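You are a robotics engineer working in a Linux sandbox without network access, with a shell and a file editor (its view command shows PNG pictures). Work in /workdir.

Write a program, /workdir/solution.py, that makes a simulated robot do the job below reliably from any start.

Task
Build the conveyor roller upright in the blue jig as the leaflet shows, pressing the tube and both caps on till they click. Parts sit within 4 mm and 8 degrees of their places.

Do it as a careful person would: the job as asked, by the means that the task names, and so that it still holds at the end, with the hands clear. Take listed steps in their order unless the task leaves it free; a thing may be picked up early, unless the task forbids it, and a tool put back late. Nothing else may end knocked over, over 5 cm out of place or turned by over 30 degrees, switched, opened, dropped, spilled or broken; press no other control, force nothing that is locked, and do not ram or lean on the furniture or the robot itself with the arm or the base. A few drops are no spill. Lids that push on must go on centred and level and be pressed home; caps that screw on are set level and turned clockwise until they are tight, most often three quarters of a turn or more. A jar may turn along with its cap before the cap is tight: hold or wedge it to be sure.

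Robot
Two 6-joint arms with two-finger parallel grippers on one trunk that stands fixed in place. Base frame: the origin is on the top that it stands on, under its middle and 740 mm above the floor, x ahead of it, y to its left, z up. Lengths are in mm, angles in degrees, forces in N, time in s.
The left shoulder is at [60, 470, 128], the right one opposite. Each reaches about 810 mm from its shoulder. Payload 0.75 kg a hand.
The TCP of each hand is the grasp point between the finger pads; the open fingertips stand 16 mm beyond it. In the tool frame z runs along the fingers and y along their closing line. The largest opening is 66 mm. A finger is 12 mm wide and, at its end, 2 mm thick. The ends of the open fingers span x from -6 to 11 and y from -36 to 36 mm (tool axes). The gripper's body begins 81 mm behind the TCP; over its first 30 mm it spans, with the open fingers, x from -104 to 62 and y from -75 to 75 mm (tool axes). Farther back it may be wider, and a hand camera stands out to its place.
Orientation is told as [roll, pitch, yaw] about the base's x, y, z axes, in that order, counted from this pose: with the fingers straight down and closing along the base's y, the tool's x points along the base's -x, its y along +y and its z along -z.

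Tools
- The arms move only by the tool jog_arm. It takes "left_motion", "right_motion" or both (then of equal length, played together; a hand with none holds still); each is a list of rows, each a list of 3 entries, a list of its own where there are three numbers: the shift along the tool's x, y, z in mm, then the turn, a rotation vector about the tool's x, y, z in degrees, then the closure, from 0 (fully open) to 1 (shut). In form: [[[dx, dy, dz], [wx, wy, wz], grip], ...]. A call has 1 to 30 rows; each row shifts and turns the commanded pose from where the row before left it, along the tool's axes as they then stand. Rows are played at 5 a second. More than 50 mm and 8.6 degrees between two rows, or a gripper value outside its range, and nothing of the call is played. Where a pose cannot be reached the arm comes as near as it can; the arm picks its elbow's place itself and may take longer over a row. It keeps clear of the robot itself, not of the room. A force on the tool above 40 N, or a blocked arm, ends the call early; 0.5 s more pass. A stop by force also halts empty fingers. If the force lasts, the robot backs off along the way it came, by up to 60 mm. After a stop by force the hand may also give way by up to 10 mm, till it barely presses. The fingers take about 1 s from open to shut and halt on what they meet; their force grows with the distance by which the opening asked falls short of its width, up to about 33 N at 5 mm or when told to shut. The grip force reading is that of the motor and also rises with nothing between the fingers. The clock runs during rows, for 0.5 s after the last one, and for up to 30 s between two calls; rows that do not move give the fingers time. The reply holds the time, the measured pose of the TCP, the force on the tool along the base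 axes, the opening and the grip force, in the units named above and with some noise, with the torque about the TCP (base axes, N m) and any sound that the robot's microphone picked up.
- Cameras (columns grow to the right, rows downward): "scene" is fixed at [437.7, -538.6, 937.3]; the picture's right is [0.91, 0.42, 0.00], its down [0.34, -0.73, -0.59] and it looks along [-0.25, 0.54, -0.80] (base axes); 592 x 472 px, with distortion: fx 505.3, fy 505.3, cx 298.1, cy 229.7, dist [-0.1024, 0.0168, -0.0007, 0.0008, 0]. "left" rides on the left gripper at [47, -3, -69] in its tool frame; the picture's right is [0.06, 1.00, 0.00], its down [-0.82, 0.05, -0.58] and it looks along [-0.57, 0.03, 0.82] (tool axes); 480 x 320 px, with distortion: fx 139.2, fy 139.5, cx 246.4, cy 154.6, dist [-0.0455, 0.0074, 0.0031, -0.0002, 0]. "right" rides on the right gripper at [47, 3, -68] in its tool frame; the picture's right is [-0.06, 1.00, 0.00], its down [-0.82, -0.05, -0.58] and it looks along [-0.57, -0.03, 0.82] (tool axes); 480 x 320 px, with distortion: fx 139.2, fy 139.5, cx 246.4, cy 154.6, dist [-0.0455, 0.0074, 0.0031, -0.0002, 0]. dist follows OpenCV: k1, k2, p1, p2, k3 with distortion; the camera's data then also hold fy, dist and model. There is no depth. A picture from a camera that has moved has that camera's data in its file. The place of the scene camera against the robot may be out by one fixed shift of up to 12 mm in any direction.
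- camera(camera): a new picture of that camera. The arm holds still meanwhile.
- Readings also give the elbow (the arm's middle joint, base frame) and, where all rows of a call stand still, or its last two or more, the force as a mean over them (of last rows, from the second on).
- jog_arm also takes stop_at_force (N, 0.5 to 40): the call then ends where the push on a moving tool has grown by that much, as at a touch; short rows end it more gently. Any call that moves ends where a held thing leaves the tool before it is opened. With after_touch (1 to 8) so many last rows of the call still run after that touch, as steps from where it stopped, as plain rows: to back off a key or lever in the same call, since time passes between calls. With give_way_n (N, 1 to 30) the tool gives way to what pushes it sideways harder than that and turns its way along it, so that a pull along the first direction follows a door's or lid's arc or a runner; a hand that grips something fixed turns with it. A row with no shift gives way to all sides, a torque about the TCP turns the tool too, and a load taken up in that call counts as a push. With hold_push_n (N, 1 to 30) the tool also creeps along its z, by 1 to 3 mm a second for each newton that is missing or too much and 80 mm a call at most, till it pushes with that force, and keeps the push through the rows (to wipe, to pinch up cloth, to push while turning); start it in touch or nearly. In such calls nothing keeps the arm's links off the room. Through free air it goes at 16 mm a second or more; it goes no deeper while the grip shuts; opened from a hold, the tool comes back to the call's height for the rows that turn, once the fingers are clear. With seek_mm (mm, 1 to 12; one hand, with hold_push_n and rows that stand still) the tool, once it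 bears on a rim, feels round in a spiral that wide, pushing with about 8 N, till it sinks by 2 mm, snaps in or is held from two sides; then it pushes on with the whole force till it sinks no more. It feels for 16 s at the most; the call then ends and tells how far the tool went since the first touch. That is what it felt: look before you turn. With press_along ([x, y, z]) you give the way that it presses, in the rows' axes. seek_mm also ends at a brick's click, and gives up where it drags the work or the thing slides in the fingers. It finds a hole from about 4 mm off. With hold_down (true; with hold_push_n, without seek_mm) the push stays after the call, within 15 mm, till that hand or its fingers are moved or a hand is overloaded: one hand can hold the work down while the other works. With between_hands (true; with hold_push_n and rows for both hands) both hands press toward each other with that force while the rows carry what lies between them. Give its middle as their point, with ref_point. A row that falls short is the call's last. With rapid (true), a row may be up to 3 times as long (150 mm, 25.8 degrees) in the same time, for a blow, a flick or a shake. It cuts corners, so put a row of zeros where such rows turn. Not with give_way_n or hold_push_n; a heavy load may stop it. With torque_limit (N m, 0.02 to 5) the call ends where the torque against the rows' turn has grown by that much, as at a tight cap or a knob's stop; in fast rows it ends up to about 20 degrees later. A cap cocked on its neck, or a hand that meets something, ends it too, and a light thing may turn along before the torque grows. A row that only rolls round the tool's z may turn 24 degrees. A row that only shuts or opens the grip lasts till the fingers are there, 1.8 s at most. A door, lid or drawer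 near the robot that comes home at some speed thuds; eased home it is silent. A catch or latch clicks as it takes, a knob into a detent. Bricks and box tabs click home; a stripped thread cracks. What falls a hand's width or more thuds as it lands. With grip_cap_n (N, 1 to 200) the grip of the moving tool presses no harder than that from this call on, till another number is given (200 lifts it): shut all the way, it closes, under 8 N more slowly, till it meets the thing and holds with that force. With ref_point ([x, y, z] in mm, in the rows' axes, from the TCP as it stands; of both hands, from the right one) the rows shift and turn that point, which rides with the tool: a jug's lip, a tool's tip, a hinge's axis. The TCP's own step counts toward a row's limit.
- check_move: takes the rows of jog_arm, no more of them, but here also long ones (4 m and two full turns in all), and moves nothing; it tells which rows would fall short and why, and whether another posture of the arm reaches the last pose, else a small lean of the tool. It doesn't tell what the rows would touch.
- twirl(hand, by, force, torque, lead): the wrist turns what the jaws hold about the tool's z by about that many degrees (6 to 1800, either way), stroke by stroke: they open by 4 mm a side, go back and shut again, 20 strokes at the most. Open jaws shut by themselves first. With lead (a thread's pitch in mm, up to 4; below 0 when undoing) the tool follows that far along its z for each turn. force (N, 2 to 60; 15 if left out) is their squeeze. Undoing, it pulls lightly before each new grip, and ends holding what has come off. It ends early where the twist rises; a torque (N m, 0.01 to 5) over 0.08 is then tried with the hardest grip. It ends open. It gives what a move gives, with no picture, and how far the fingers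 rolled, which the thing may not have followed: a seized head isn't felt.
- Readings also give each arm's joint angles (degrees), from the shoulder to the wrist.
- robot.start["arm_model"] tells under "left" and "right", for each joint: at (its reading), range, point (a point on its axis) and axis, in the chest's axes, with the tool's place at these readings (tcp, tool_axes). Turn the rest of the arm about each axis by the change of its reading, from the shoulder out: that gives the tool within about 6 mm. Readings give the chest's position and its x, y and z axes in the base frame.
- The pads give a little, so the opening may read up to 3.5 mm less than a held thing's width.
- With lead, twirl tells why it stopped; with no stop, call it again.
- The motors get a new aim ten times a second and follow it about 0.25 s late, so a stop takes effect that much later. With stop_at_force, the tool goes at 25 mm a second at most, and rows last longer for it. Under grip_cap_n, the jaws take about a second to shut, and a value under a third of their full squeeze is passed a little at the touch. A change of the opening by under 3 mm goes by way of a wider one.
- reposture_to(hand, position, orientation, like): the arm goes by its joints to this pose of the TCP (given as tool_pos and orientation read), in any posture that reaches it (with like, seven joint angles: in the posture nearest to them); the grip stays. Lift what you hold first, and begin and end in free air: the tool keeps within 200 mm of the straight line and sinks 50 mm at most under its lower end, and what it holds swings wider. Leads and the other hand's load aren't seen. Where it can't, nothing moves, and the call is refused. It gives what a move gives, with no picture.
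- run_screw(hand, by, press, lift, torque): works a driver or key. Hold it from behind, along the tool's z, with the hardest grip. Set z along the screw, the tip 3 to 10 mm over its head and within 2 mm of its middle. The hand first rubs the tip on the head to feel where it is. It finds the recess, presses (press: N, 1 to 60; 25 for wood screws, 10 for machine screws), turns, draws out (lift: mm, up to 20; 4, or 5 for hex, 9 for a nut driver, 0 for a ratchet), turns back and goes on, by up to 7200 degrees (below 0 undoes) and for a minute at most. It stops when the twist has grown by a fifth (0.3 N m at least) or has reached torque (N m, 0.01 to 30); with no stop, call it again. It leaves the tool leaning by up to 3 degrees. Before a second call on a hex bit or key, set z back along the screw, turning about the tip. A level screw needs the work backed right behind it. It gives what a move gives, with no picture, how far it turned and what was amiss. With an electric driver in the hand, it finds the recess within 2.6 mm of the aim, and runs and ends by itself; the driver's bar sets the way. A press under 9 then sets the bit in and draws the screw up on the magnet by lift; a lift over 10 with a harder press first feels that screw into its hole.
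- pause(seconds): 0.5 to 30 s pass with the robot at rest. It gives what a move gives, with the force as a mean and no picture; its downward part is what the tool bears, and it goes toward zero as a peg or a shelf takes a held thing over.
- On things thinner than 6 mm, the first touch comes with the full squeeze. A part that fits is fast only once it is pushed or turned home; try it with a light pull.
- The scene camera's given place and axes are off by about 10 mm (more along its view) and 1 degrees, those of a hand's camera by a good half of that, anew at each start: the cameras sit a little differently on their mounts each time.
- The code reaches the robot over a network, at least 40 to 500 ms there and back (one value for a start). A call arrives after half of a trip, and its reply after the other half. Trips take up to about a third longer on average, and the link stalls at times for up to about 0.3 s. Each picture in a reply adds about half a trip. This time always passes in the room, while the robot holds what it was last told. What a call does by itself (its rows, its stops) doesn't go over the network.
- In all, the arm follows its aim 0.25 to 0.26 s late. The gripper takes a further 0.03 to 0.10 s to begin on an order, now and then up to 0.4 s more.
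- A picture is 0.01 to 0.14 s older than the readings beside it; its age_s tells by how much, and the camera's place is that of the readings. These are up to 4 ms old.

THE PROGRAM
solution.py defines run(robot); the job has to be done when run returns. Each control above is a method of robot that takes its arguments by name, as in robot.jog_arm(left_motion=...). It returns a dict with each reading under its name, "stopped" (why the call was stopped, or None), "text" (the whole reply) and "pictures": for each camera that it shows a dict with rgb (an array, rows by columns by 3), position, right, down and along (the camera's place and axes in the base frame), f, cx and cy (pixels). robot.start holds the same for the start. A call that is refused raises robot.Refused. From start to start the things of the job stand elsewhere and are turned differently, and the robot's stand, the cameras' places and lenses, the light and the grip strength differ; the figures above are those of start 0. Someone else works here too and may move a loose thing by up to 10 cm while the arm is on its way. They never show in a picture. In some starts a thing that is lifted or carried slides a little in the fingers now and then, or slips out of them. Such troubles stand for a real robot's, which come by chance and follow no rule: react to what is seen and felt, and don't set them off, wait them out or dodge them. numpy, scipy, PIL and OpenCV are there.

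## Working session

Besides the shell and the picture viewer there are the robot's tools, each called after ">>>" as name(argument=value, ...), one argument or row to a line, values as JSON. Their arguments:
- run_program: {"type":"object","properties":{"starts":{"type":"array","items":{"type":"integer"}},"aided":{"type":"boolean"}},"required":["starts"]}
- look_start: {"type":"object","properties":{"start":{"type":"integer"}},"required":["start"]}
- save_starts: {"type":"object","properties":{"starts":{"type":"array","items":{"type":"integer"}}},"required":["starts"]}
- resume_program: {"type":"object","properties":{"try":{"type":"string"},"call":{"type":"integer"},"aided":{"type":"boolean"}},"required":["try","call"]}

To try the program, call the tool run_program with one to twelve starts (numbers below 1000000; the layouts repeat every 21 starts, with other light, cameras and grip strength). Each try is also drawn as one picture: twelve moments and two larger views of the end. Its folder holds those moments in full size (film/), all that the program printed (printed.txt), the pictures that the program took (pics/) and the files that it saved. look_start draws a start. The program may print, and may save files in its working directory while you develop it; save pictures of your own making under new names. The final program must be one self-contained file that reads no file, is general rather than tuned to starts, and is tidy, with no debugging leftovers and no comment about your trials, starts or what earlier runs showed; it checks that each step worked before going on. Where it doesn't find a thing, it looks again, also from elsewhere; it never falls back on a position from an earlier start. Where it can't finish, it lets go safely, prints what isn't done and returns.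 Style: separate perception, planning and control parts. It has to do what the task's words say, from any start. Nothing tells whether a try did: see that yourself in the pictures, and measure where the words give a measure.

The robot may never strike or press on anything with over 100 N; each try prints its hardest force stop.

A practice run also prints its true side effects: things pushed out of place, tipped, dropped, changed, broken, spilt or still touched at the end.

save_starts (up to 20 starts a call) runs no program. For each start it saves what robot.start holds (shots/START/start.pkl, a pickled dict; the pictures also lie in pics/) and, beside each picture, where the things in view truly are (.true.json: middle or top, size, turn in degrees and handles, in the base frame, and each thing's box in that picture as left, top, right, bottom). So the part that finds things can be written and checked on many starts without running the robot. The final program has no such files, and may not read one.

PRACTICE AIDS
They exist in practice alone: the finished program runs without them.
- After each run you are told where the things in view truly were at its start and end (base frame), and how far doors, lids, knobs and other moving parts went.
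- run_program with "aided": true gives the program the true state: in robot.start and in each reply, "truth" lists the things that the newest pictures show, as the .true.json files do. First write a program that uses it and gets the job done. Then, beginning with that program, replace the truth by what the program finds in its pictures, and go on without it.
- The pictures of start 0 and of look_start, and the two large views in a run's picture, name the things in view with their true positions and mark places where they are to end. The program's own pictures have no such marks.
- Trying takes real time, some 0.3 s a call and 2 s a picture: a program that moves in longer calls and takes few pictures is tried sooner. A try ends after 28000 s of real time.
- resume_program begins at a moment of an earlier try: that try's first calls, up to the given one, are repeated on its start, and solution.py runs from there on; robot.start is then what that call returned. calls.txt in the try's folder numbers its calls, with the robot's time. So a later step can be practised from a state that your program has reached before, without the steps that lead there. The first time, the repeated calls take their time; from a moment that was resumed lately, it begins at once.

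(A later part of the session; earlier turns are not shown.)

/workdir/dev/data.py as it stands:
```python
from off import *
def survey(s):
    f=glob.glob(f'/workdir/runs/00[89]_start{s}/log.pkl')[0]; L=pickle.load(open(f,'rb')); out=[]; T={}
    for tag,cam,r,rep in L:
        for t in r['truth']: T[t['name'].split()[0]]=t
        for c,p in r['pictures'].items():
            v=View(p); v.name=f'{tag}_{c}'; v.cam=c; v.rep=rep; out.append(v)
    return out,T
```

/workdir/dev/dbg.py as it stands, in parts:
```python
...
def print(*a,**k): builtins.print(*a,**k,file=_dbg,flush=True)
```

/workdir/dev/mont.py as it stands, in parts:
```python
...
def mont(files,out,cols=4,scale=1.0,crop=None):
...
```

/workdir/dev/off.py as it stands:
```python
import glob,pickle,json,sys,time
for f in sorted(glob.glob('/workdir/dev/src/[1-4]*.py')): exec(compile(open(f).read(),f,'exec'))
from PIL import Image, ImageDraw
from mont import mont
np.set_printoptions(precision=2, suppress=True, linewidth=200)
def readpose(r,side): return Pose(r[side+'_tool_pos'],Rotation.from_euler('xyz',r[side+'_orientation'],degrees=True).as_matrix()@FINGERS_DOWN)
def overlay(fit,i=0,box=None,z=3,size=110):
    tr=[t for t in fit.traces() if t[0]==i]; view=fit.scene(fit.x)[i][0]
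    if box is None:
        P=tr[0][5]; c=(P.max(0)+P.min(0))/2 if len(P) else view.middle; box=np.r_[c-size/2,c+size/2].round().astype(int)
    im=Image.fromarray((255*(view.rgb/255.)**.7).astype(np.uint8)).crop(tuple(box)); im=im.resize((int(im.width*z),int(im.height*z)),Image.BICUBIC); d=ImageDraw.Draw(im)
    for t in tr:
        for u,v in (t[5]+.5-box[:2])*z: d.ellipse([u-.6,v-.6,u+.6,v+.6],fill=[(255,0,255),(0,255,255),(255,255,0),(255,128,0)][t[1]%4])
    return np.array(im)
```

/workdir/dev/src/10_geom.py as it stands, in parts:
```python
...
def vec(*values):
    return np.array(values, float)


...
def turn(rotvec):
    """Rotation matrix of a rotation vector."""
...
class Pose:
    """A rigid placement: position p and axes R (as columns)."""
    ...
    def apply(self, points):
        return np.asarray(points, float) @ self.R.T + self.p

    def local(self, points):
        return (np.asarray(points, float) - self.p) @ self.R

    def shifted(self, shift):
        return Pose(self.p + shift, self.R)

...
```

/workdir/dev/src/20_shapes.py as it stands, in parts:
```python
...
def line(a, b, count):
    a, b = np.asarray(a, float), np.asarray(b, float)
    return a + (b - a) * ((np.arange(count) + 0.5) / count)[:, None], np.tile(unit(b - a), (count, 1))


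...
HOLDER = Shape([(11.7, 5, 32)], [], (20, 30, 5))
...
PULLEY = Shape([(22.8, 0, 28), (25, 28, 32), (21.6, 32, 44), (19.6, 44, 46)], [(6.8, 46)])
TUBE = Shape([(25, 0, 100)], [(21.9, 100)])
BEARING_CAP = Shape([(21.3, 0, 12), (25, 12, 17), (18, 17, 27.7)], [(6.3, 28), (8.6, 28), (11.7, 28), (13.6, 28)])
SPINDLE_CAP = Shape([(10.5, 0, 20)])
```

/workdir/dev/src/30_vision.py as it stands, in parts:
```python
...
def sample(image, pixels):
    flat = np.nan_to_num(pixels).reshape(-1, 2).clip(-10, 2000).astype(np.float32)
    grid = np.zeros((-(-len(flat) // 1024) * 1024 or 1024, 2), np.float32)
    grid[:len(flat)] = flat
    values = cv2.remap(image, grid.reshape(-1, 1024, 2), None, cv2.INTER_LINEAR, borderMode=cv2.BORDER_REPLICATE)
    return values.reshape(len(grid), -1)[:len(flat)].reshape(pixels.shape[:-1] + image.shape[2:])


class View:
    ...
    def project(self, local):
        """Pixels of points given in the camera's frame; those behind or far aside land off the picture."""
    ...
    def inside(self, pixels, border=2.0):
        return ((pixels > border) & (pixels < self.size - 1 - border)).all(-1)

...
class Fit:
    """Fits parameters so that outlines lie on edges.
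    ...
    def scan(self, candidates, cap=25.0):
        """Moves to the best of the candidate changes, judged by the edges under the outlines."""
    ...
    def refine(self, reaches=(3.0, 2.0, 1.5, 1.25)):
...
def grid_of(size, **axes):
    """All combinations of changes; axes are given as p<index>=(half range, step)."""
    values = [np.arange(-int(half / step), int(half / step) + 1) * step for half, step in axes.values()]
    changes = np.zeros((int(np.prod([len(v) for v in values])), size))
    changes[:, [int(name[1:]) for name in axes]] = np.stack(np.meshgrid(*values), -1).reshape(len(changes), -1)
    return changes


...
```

View /tmp/m.png

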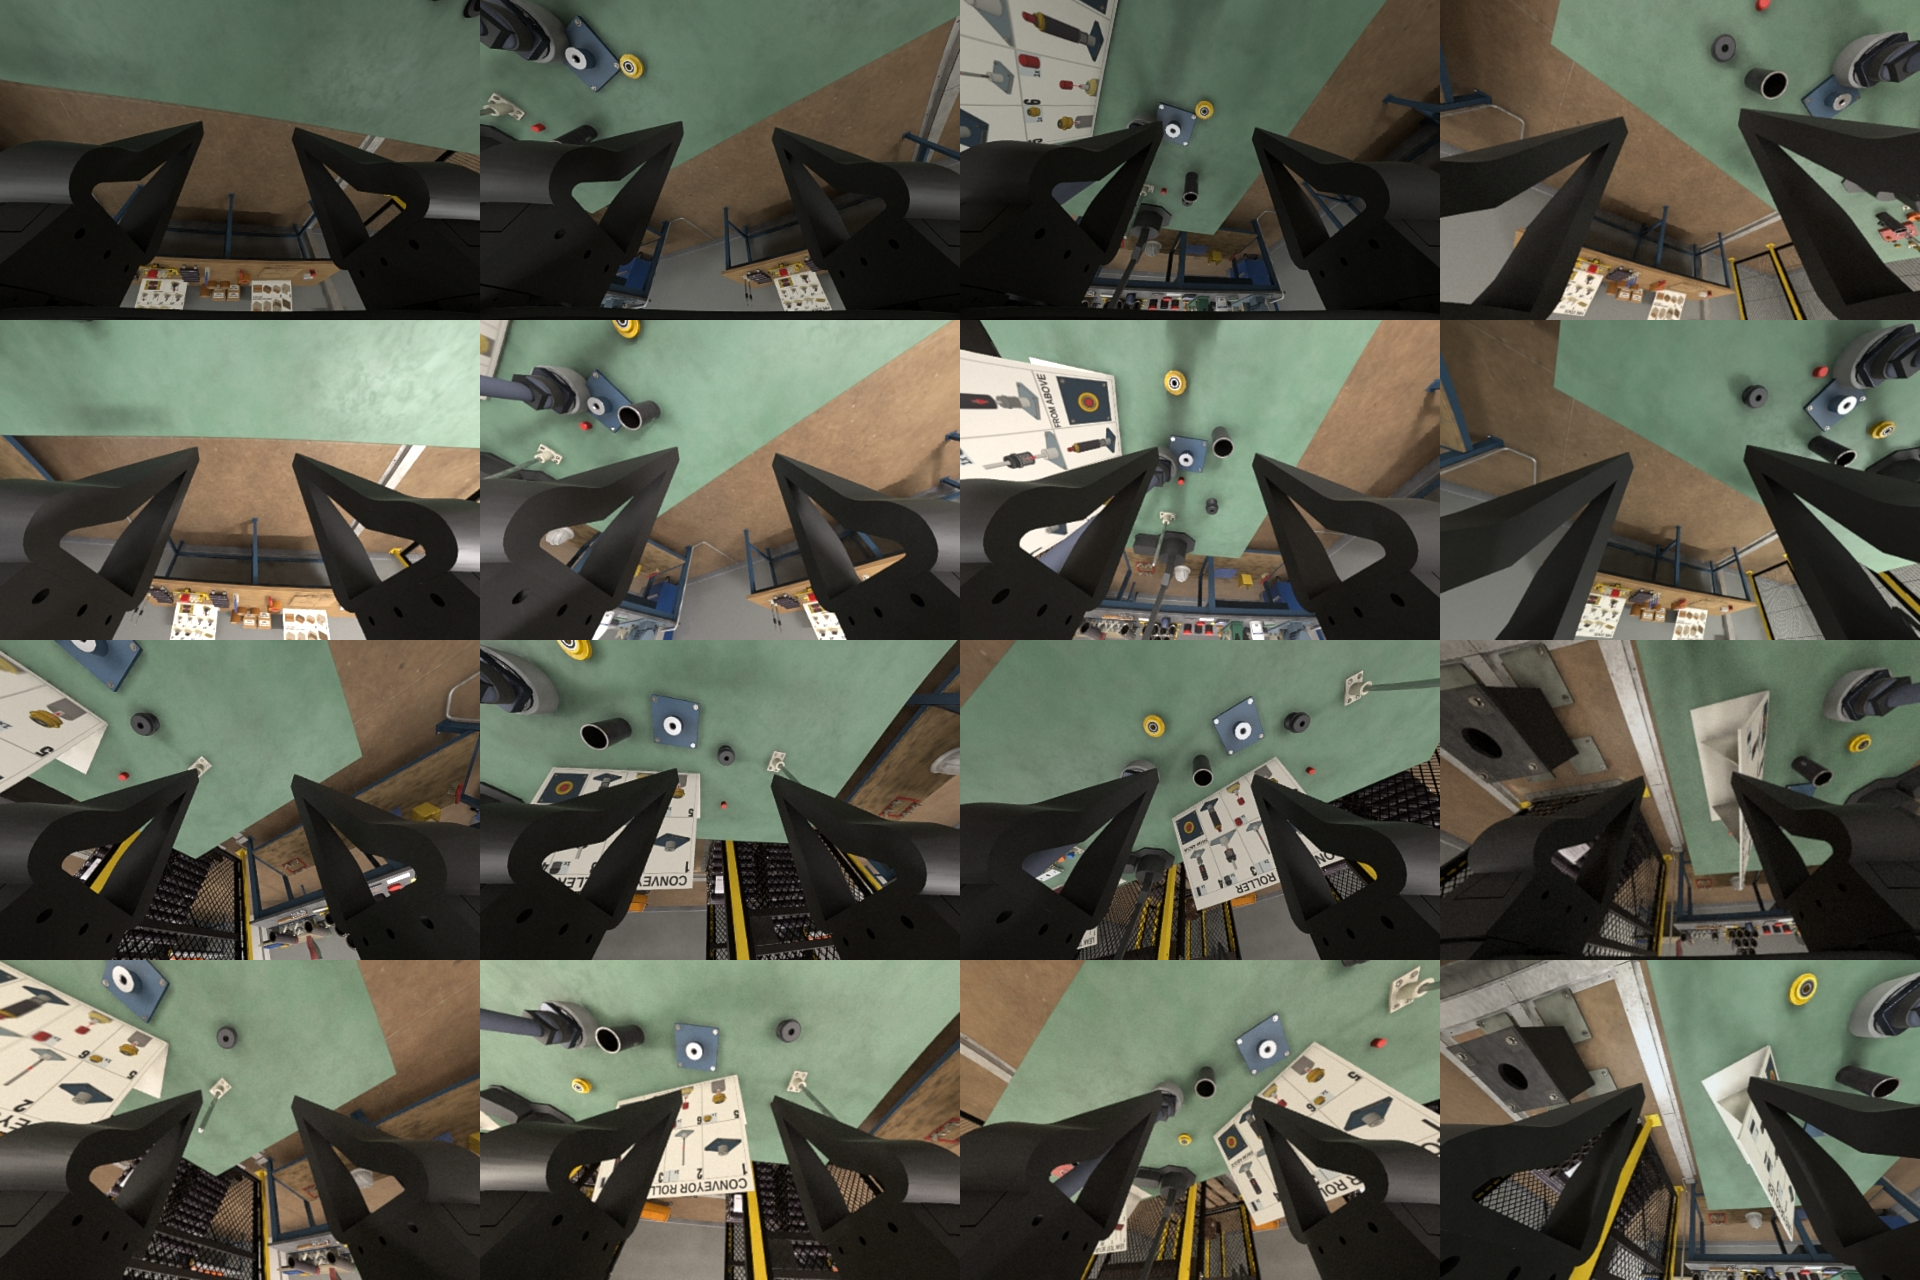

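```bash
cd /workdir/dev; cat > /tmp/a.py <<'E'
import sys; sys.path.insert(0,'/workdir/dev')
from data import *
W=Image.new('RGB',(1800,900),'white'); d=ImageDraw.Draw(W)
B=[]
rng=np.random.default_rng(0)
for s in range(21):
    V,T=survey(s)
    for v in V:
        L=np.log(v.rgb.astype(np.float32)+6); a=L[...,0]-L[...,1]; b=L[...,2]-L[...,1]; l=L.mean(2)
        g=(a<-0.1)&(b<-0.04)&(b>-0.35)&(l>3.9)
        if g.mean()<.03: print('little bench',s,v.name,g.mean()); continue
        ref=np.median(L[g],0); B.append([ref[0]-ref[1],ref[2]-ref[1],ref.mean(),g.mean()])
        R=L-ref
        def put(px,col):
            for p in px:
                x,y,z=p[0]-p[1],p[2]-p[1],p.mean()
                for u,w in ((250+x*450,300-y*400),(1150+x*450,300-z*280)): d.ellipse([u-1,w-1,u+1,w+1],fill=col)
        put(R[g][rng.integers(g.sum(),size=20)],'green')
        if v.cam=='scene' or v.name.startswith('start'): 
            if v.cam!='scene': continue
        for n,sh,col,pts in (('black',PULLEY,'gray',[[14,0,46],[0,14,46],[-14,0,46],[0,-14,46],[0,0,20]]),('roller',TUBE,'black',[[0,0,100],[0,0,50],[0,0,20],[0,0,70]]),('yellow',BEARING_CAP,'orange',[[20,0,17],[-20,0,17],[0,20,17],[0,-20,17]]),('red',SPINDLE_CAP,'red',[[0,0,20],[0,0,10]]),('steel',HOLDER,'magenta',[[16,0,5],[-16,0,5],[0,16,5],[0,-16,5]])):
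            if n not in T: continue
            c=T[n]['centre']; P=Pose([c[0],c[1],0],turn(vec(0,0,T[n]['yaw'])))
            px=v.project(v.camera.local(P.p)); 
            if not v.inside(px,15) or (v.cam!='scene' and px[1]>120): continue
            f=Fit(lambda x:[(v,v.camera,[(sh,P.shifted(np.r_[x,0]))],1)],[20,20]).scan(grid_of(2,p0=(30,2),p1=(30,2))).refine()
            if f.support.get(0,0)<.6: continue
            put(sample(R,v.project(v.camera.local(P.shifted(np.r_[f.x,0]).apply(pts)))),col)
        if s in(1,):
            put(sample(R,v.project(v.camera.local(vec(237,201,12)+vec([40,0,0],[0,40,0],[-40,0,0],[0,-40,0])))),'blue')
for x in np.arange(-.4,1.3,.2):
    for o in (250,1150): d.line([o+x*450,0,o+x*450,900],fill=(220,220,220)); d.text((o+x*450,5),f'{x:.1f}',fill='black')
for y in np.arange(-2,1,.2): d.text((5,300-y*400),f'b {y:.1f}',fill='black'); d.text((905,300-y*280),f'l {y:.1f}',fill='black')
W.save('/tmp/m.png'); B=np.array(B); print(np.percentile(B,[0,5,50,95,100],axis=0))
E
python3 /tmp/a.py
```

```text
[[-0.27 -0.26  4.53  0.05]
 [-0.2  -0.25  4.66  0.09]
 [-0.16 -0.17  4.88  0.29]
 [-0.13 -0.1   5.13  0.42]
 [-0.11 -0.07  5.23  0.46]]
```

View /tmp/m.png

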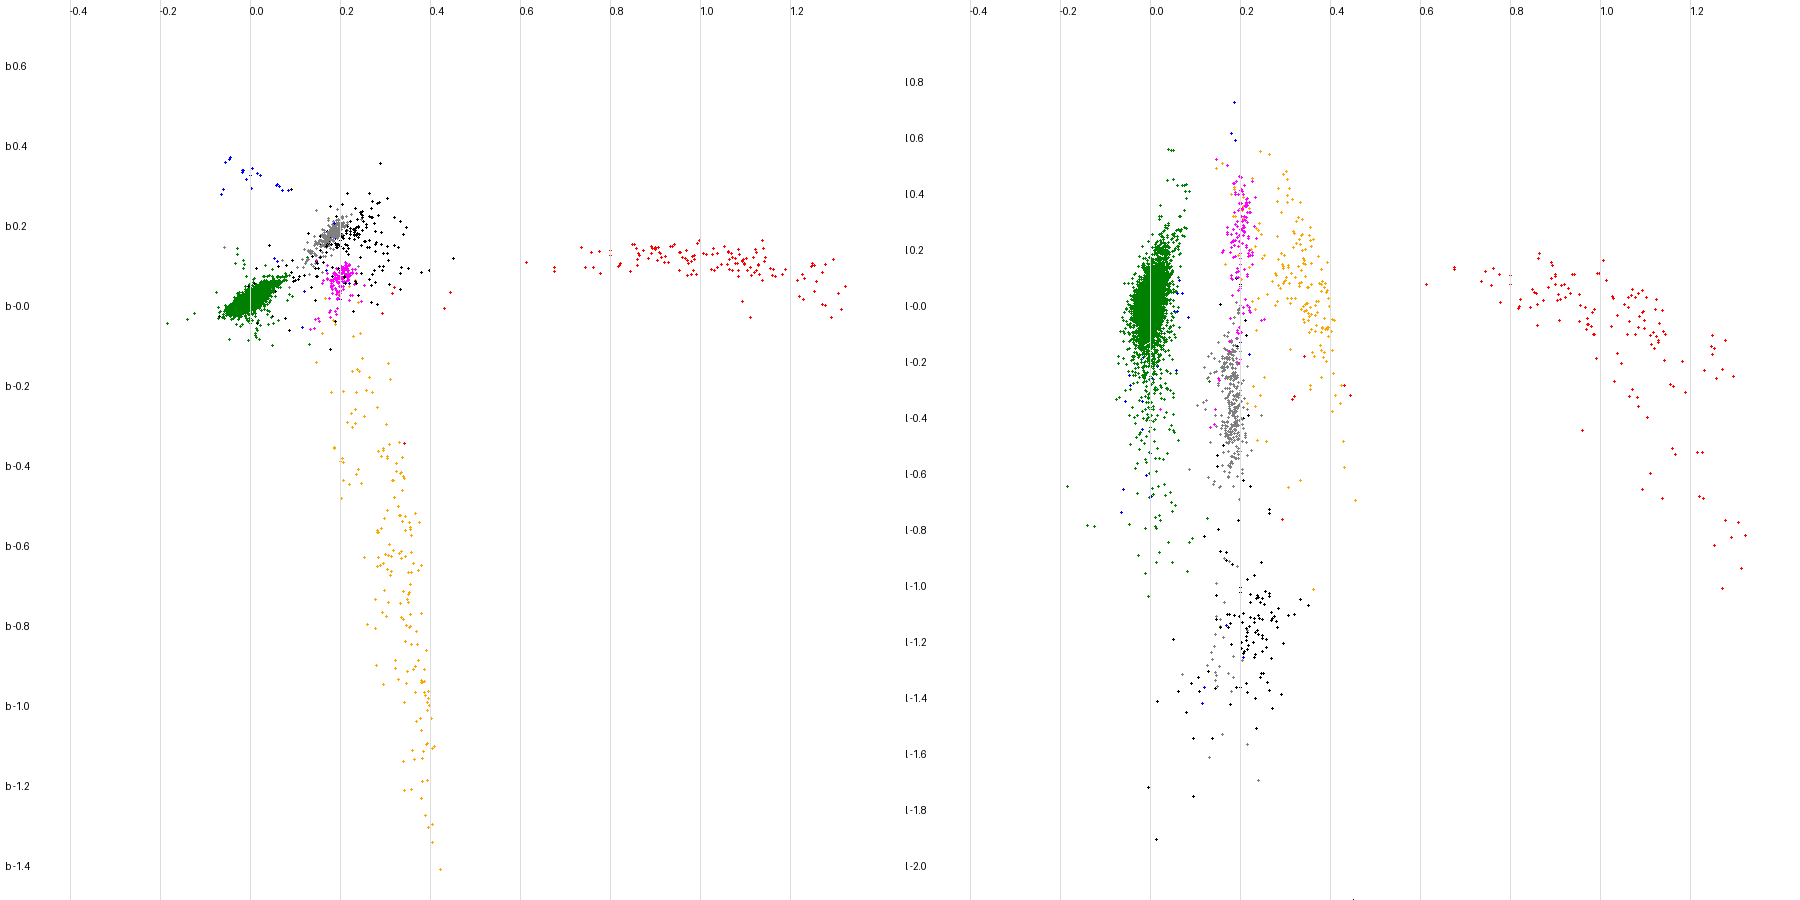

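```bash
cd /workdir/dev; cat > /tmp/a.py <<'E'
import sys; sys.path.insert(0,'/workdir/dev')
from data import *
ims=[]
for s,names in ((9,('parked_scene','40_right','80_left')),(2,('parked_scene','40_right','80_left')),(16,('parked_scene','40_right','40_left'))):
    V,T=survey(s); t=T['leaflet']; P=Pose([*t['centre'][:2],0],turn(vec(0,0,t['yaw'])))
    for v in V:
        if v.name not in names: continue
        im=Image.fromarray(v.rgb); z=1.3; im=im.resize((int(im.width*z),int(im.height*z)),Image.BICUBIC); d=ImageDraw.Draw(im)
        def ln(a,b,col):
            for u,w in (v.project(v.camera.local(P.apply(line(a,b,30)[0])))+.5)*z: d.ellipse([u-1,w-1,u+1,w+1],fill=col)
        for x in (-210,210):
            ln([x,-96,0],[x,96,0],'red'); ln([x,-96,0],[x,28,265],'cyan')
        ln([-210,-96,0],[210,-96,0],'red'); ln([-210,96,0],[210,96,0],'red'); ln([-210,28,265],[210,28,265],'cyan'); ln([-210,96,265],[210,96,265],'yellow')
        ims.append(np.array(im))
mont(ims,'/tmp/m.png',3,0.8)
E
python3 /tmp/a.py
```

```text
(no output)
```

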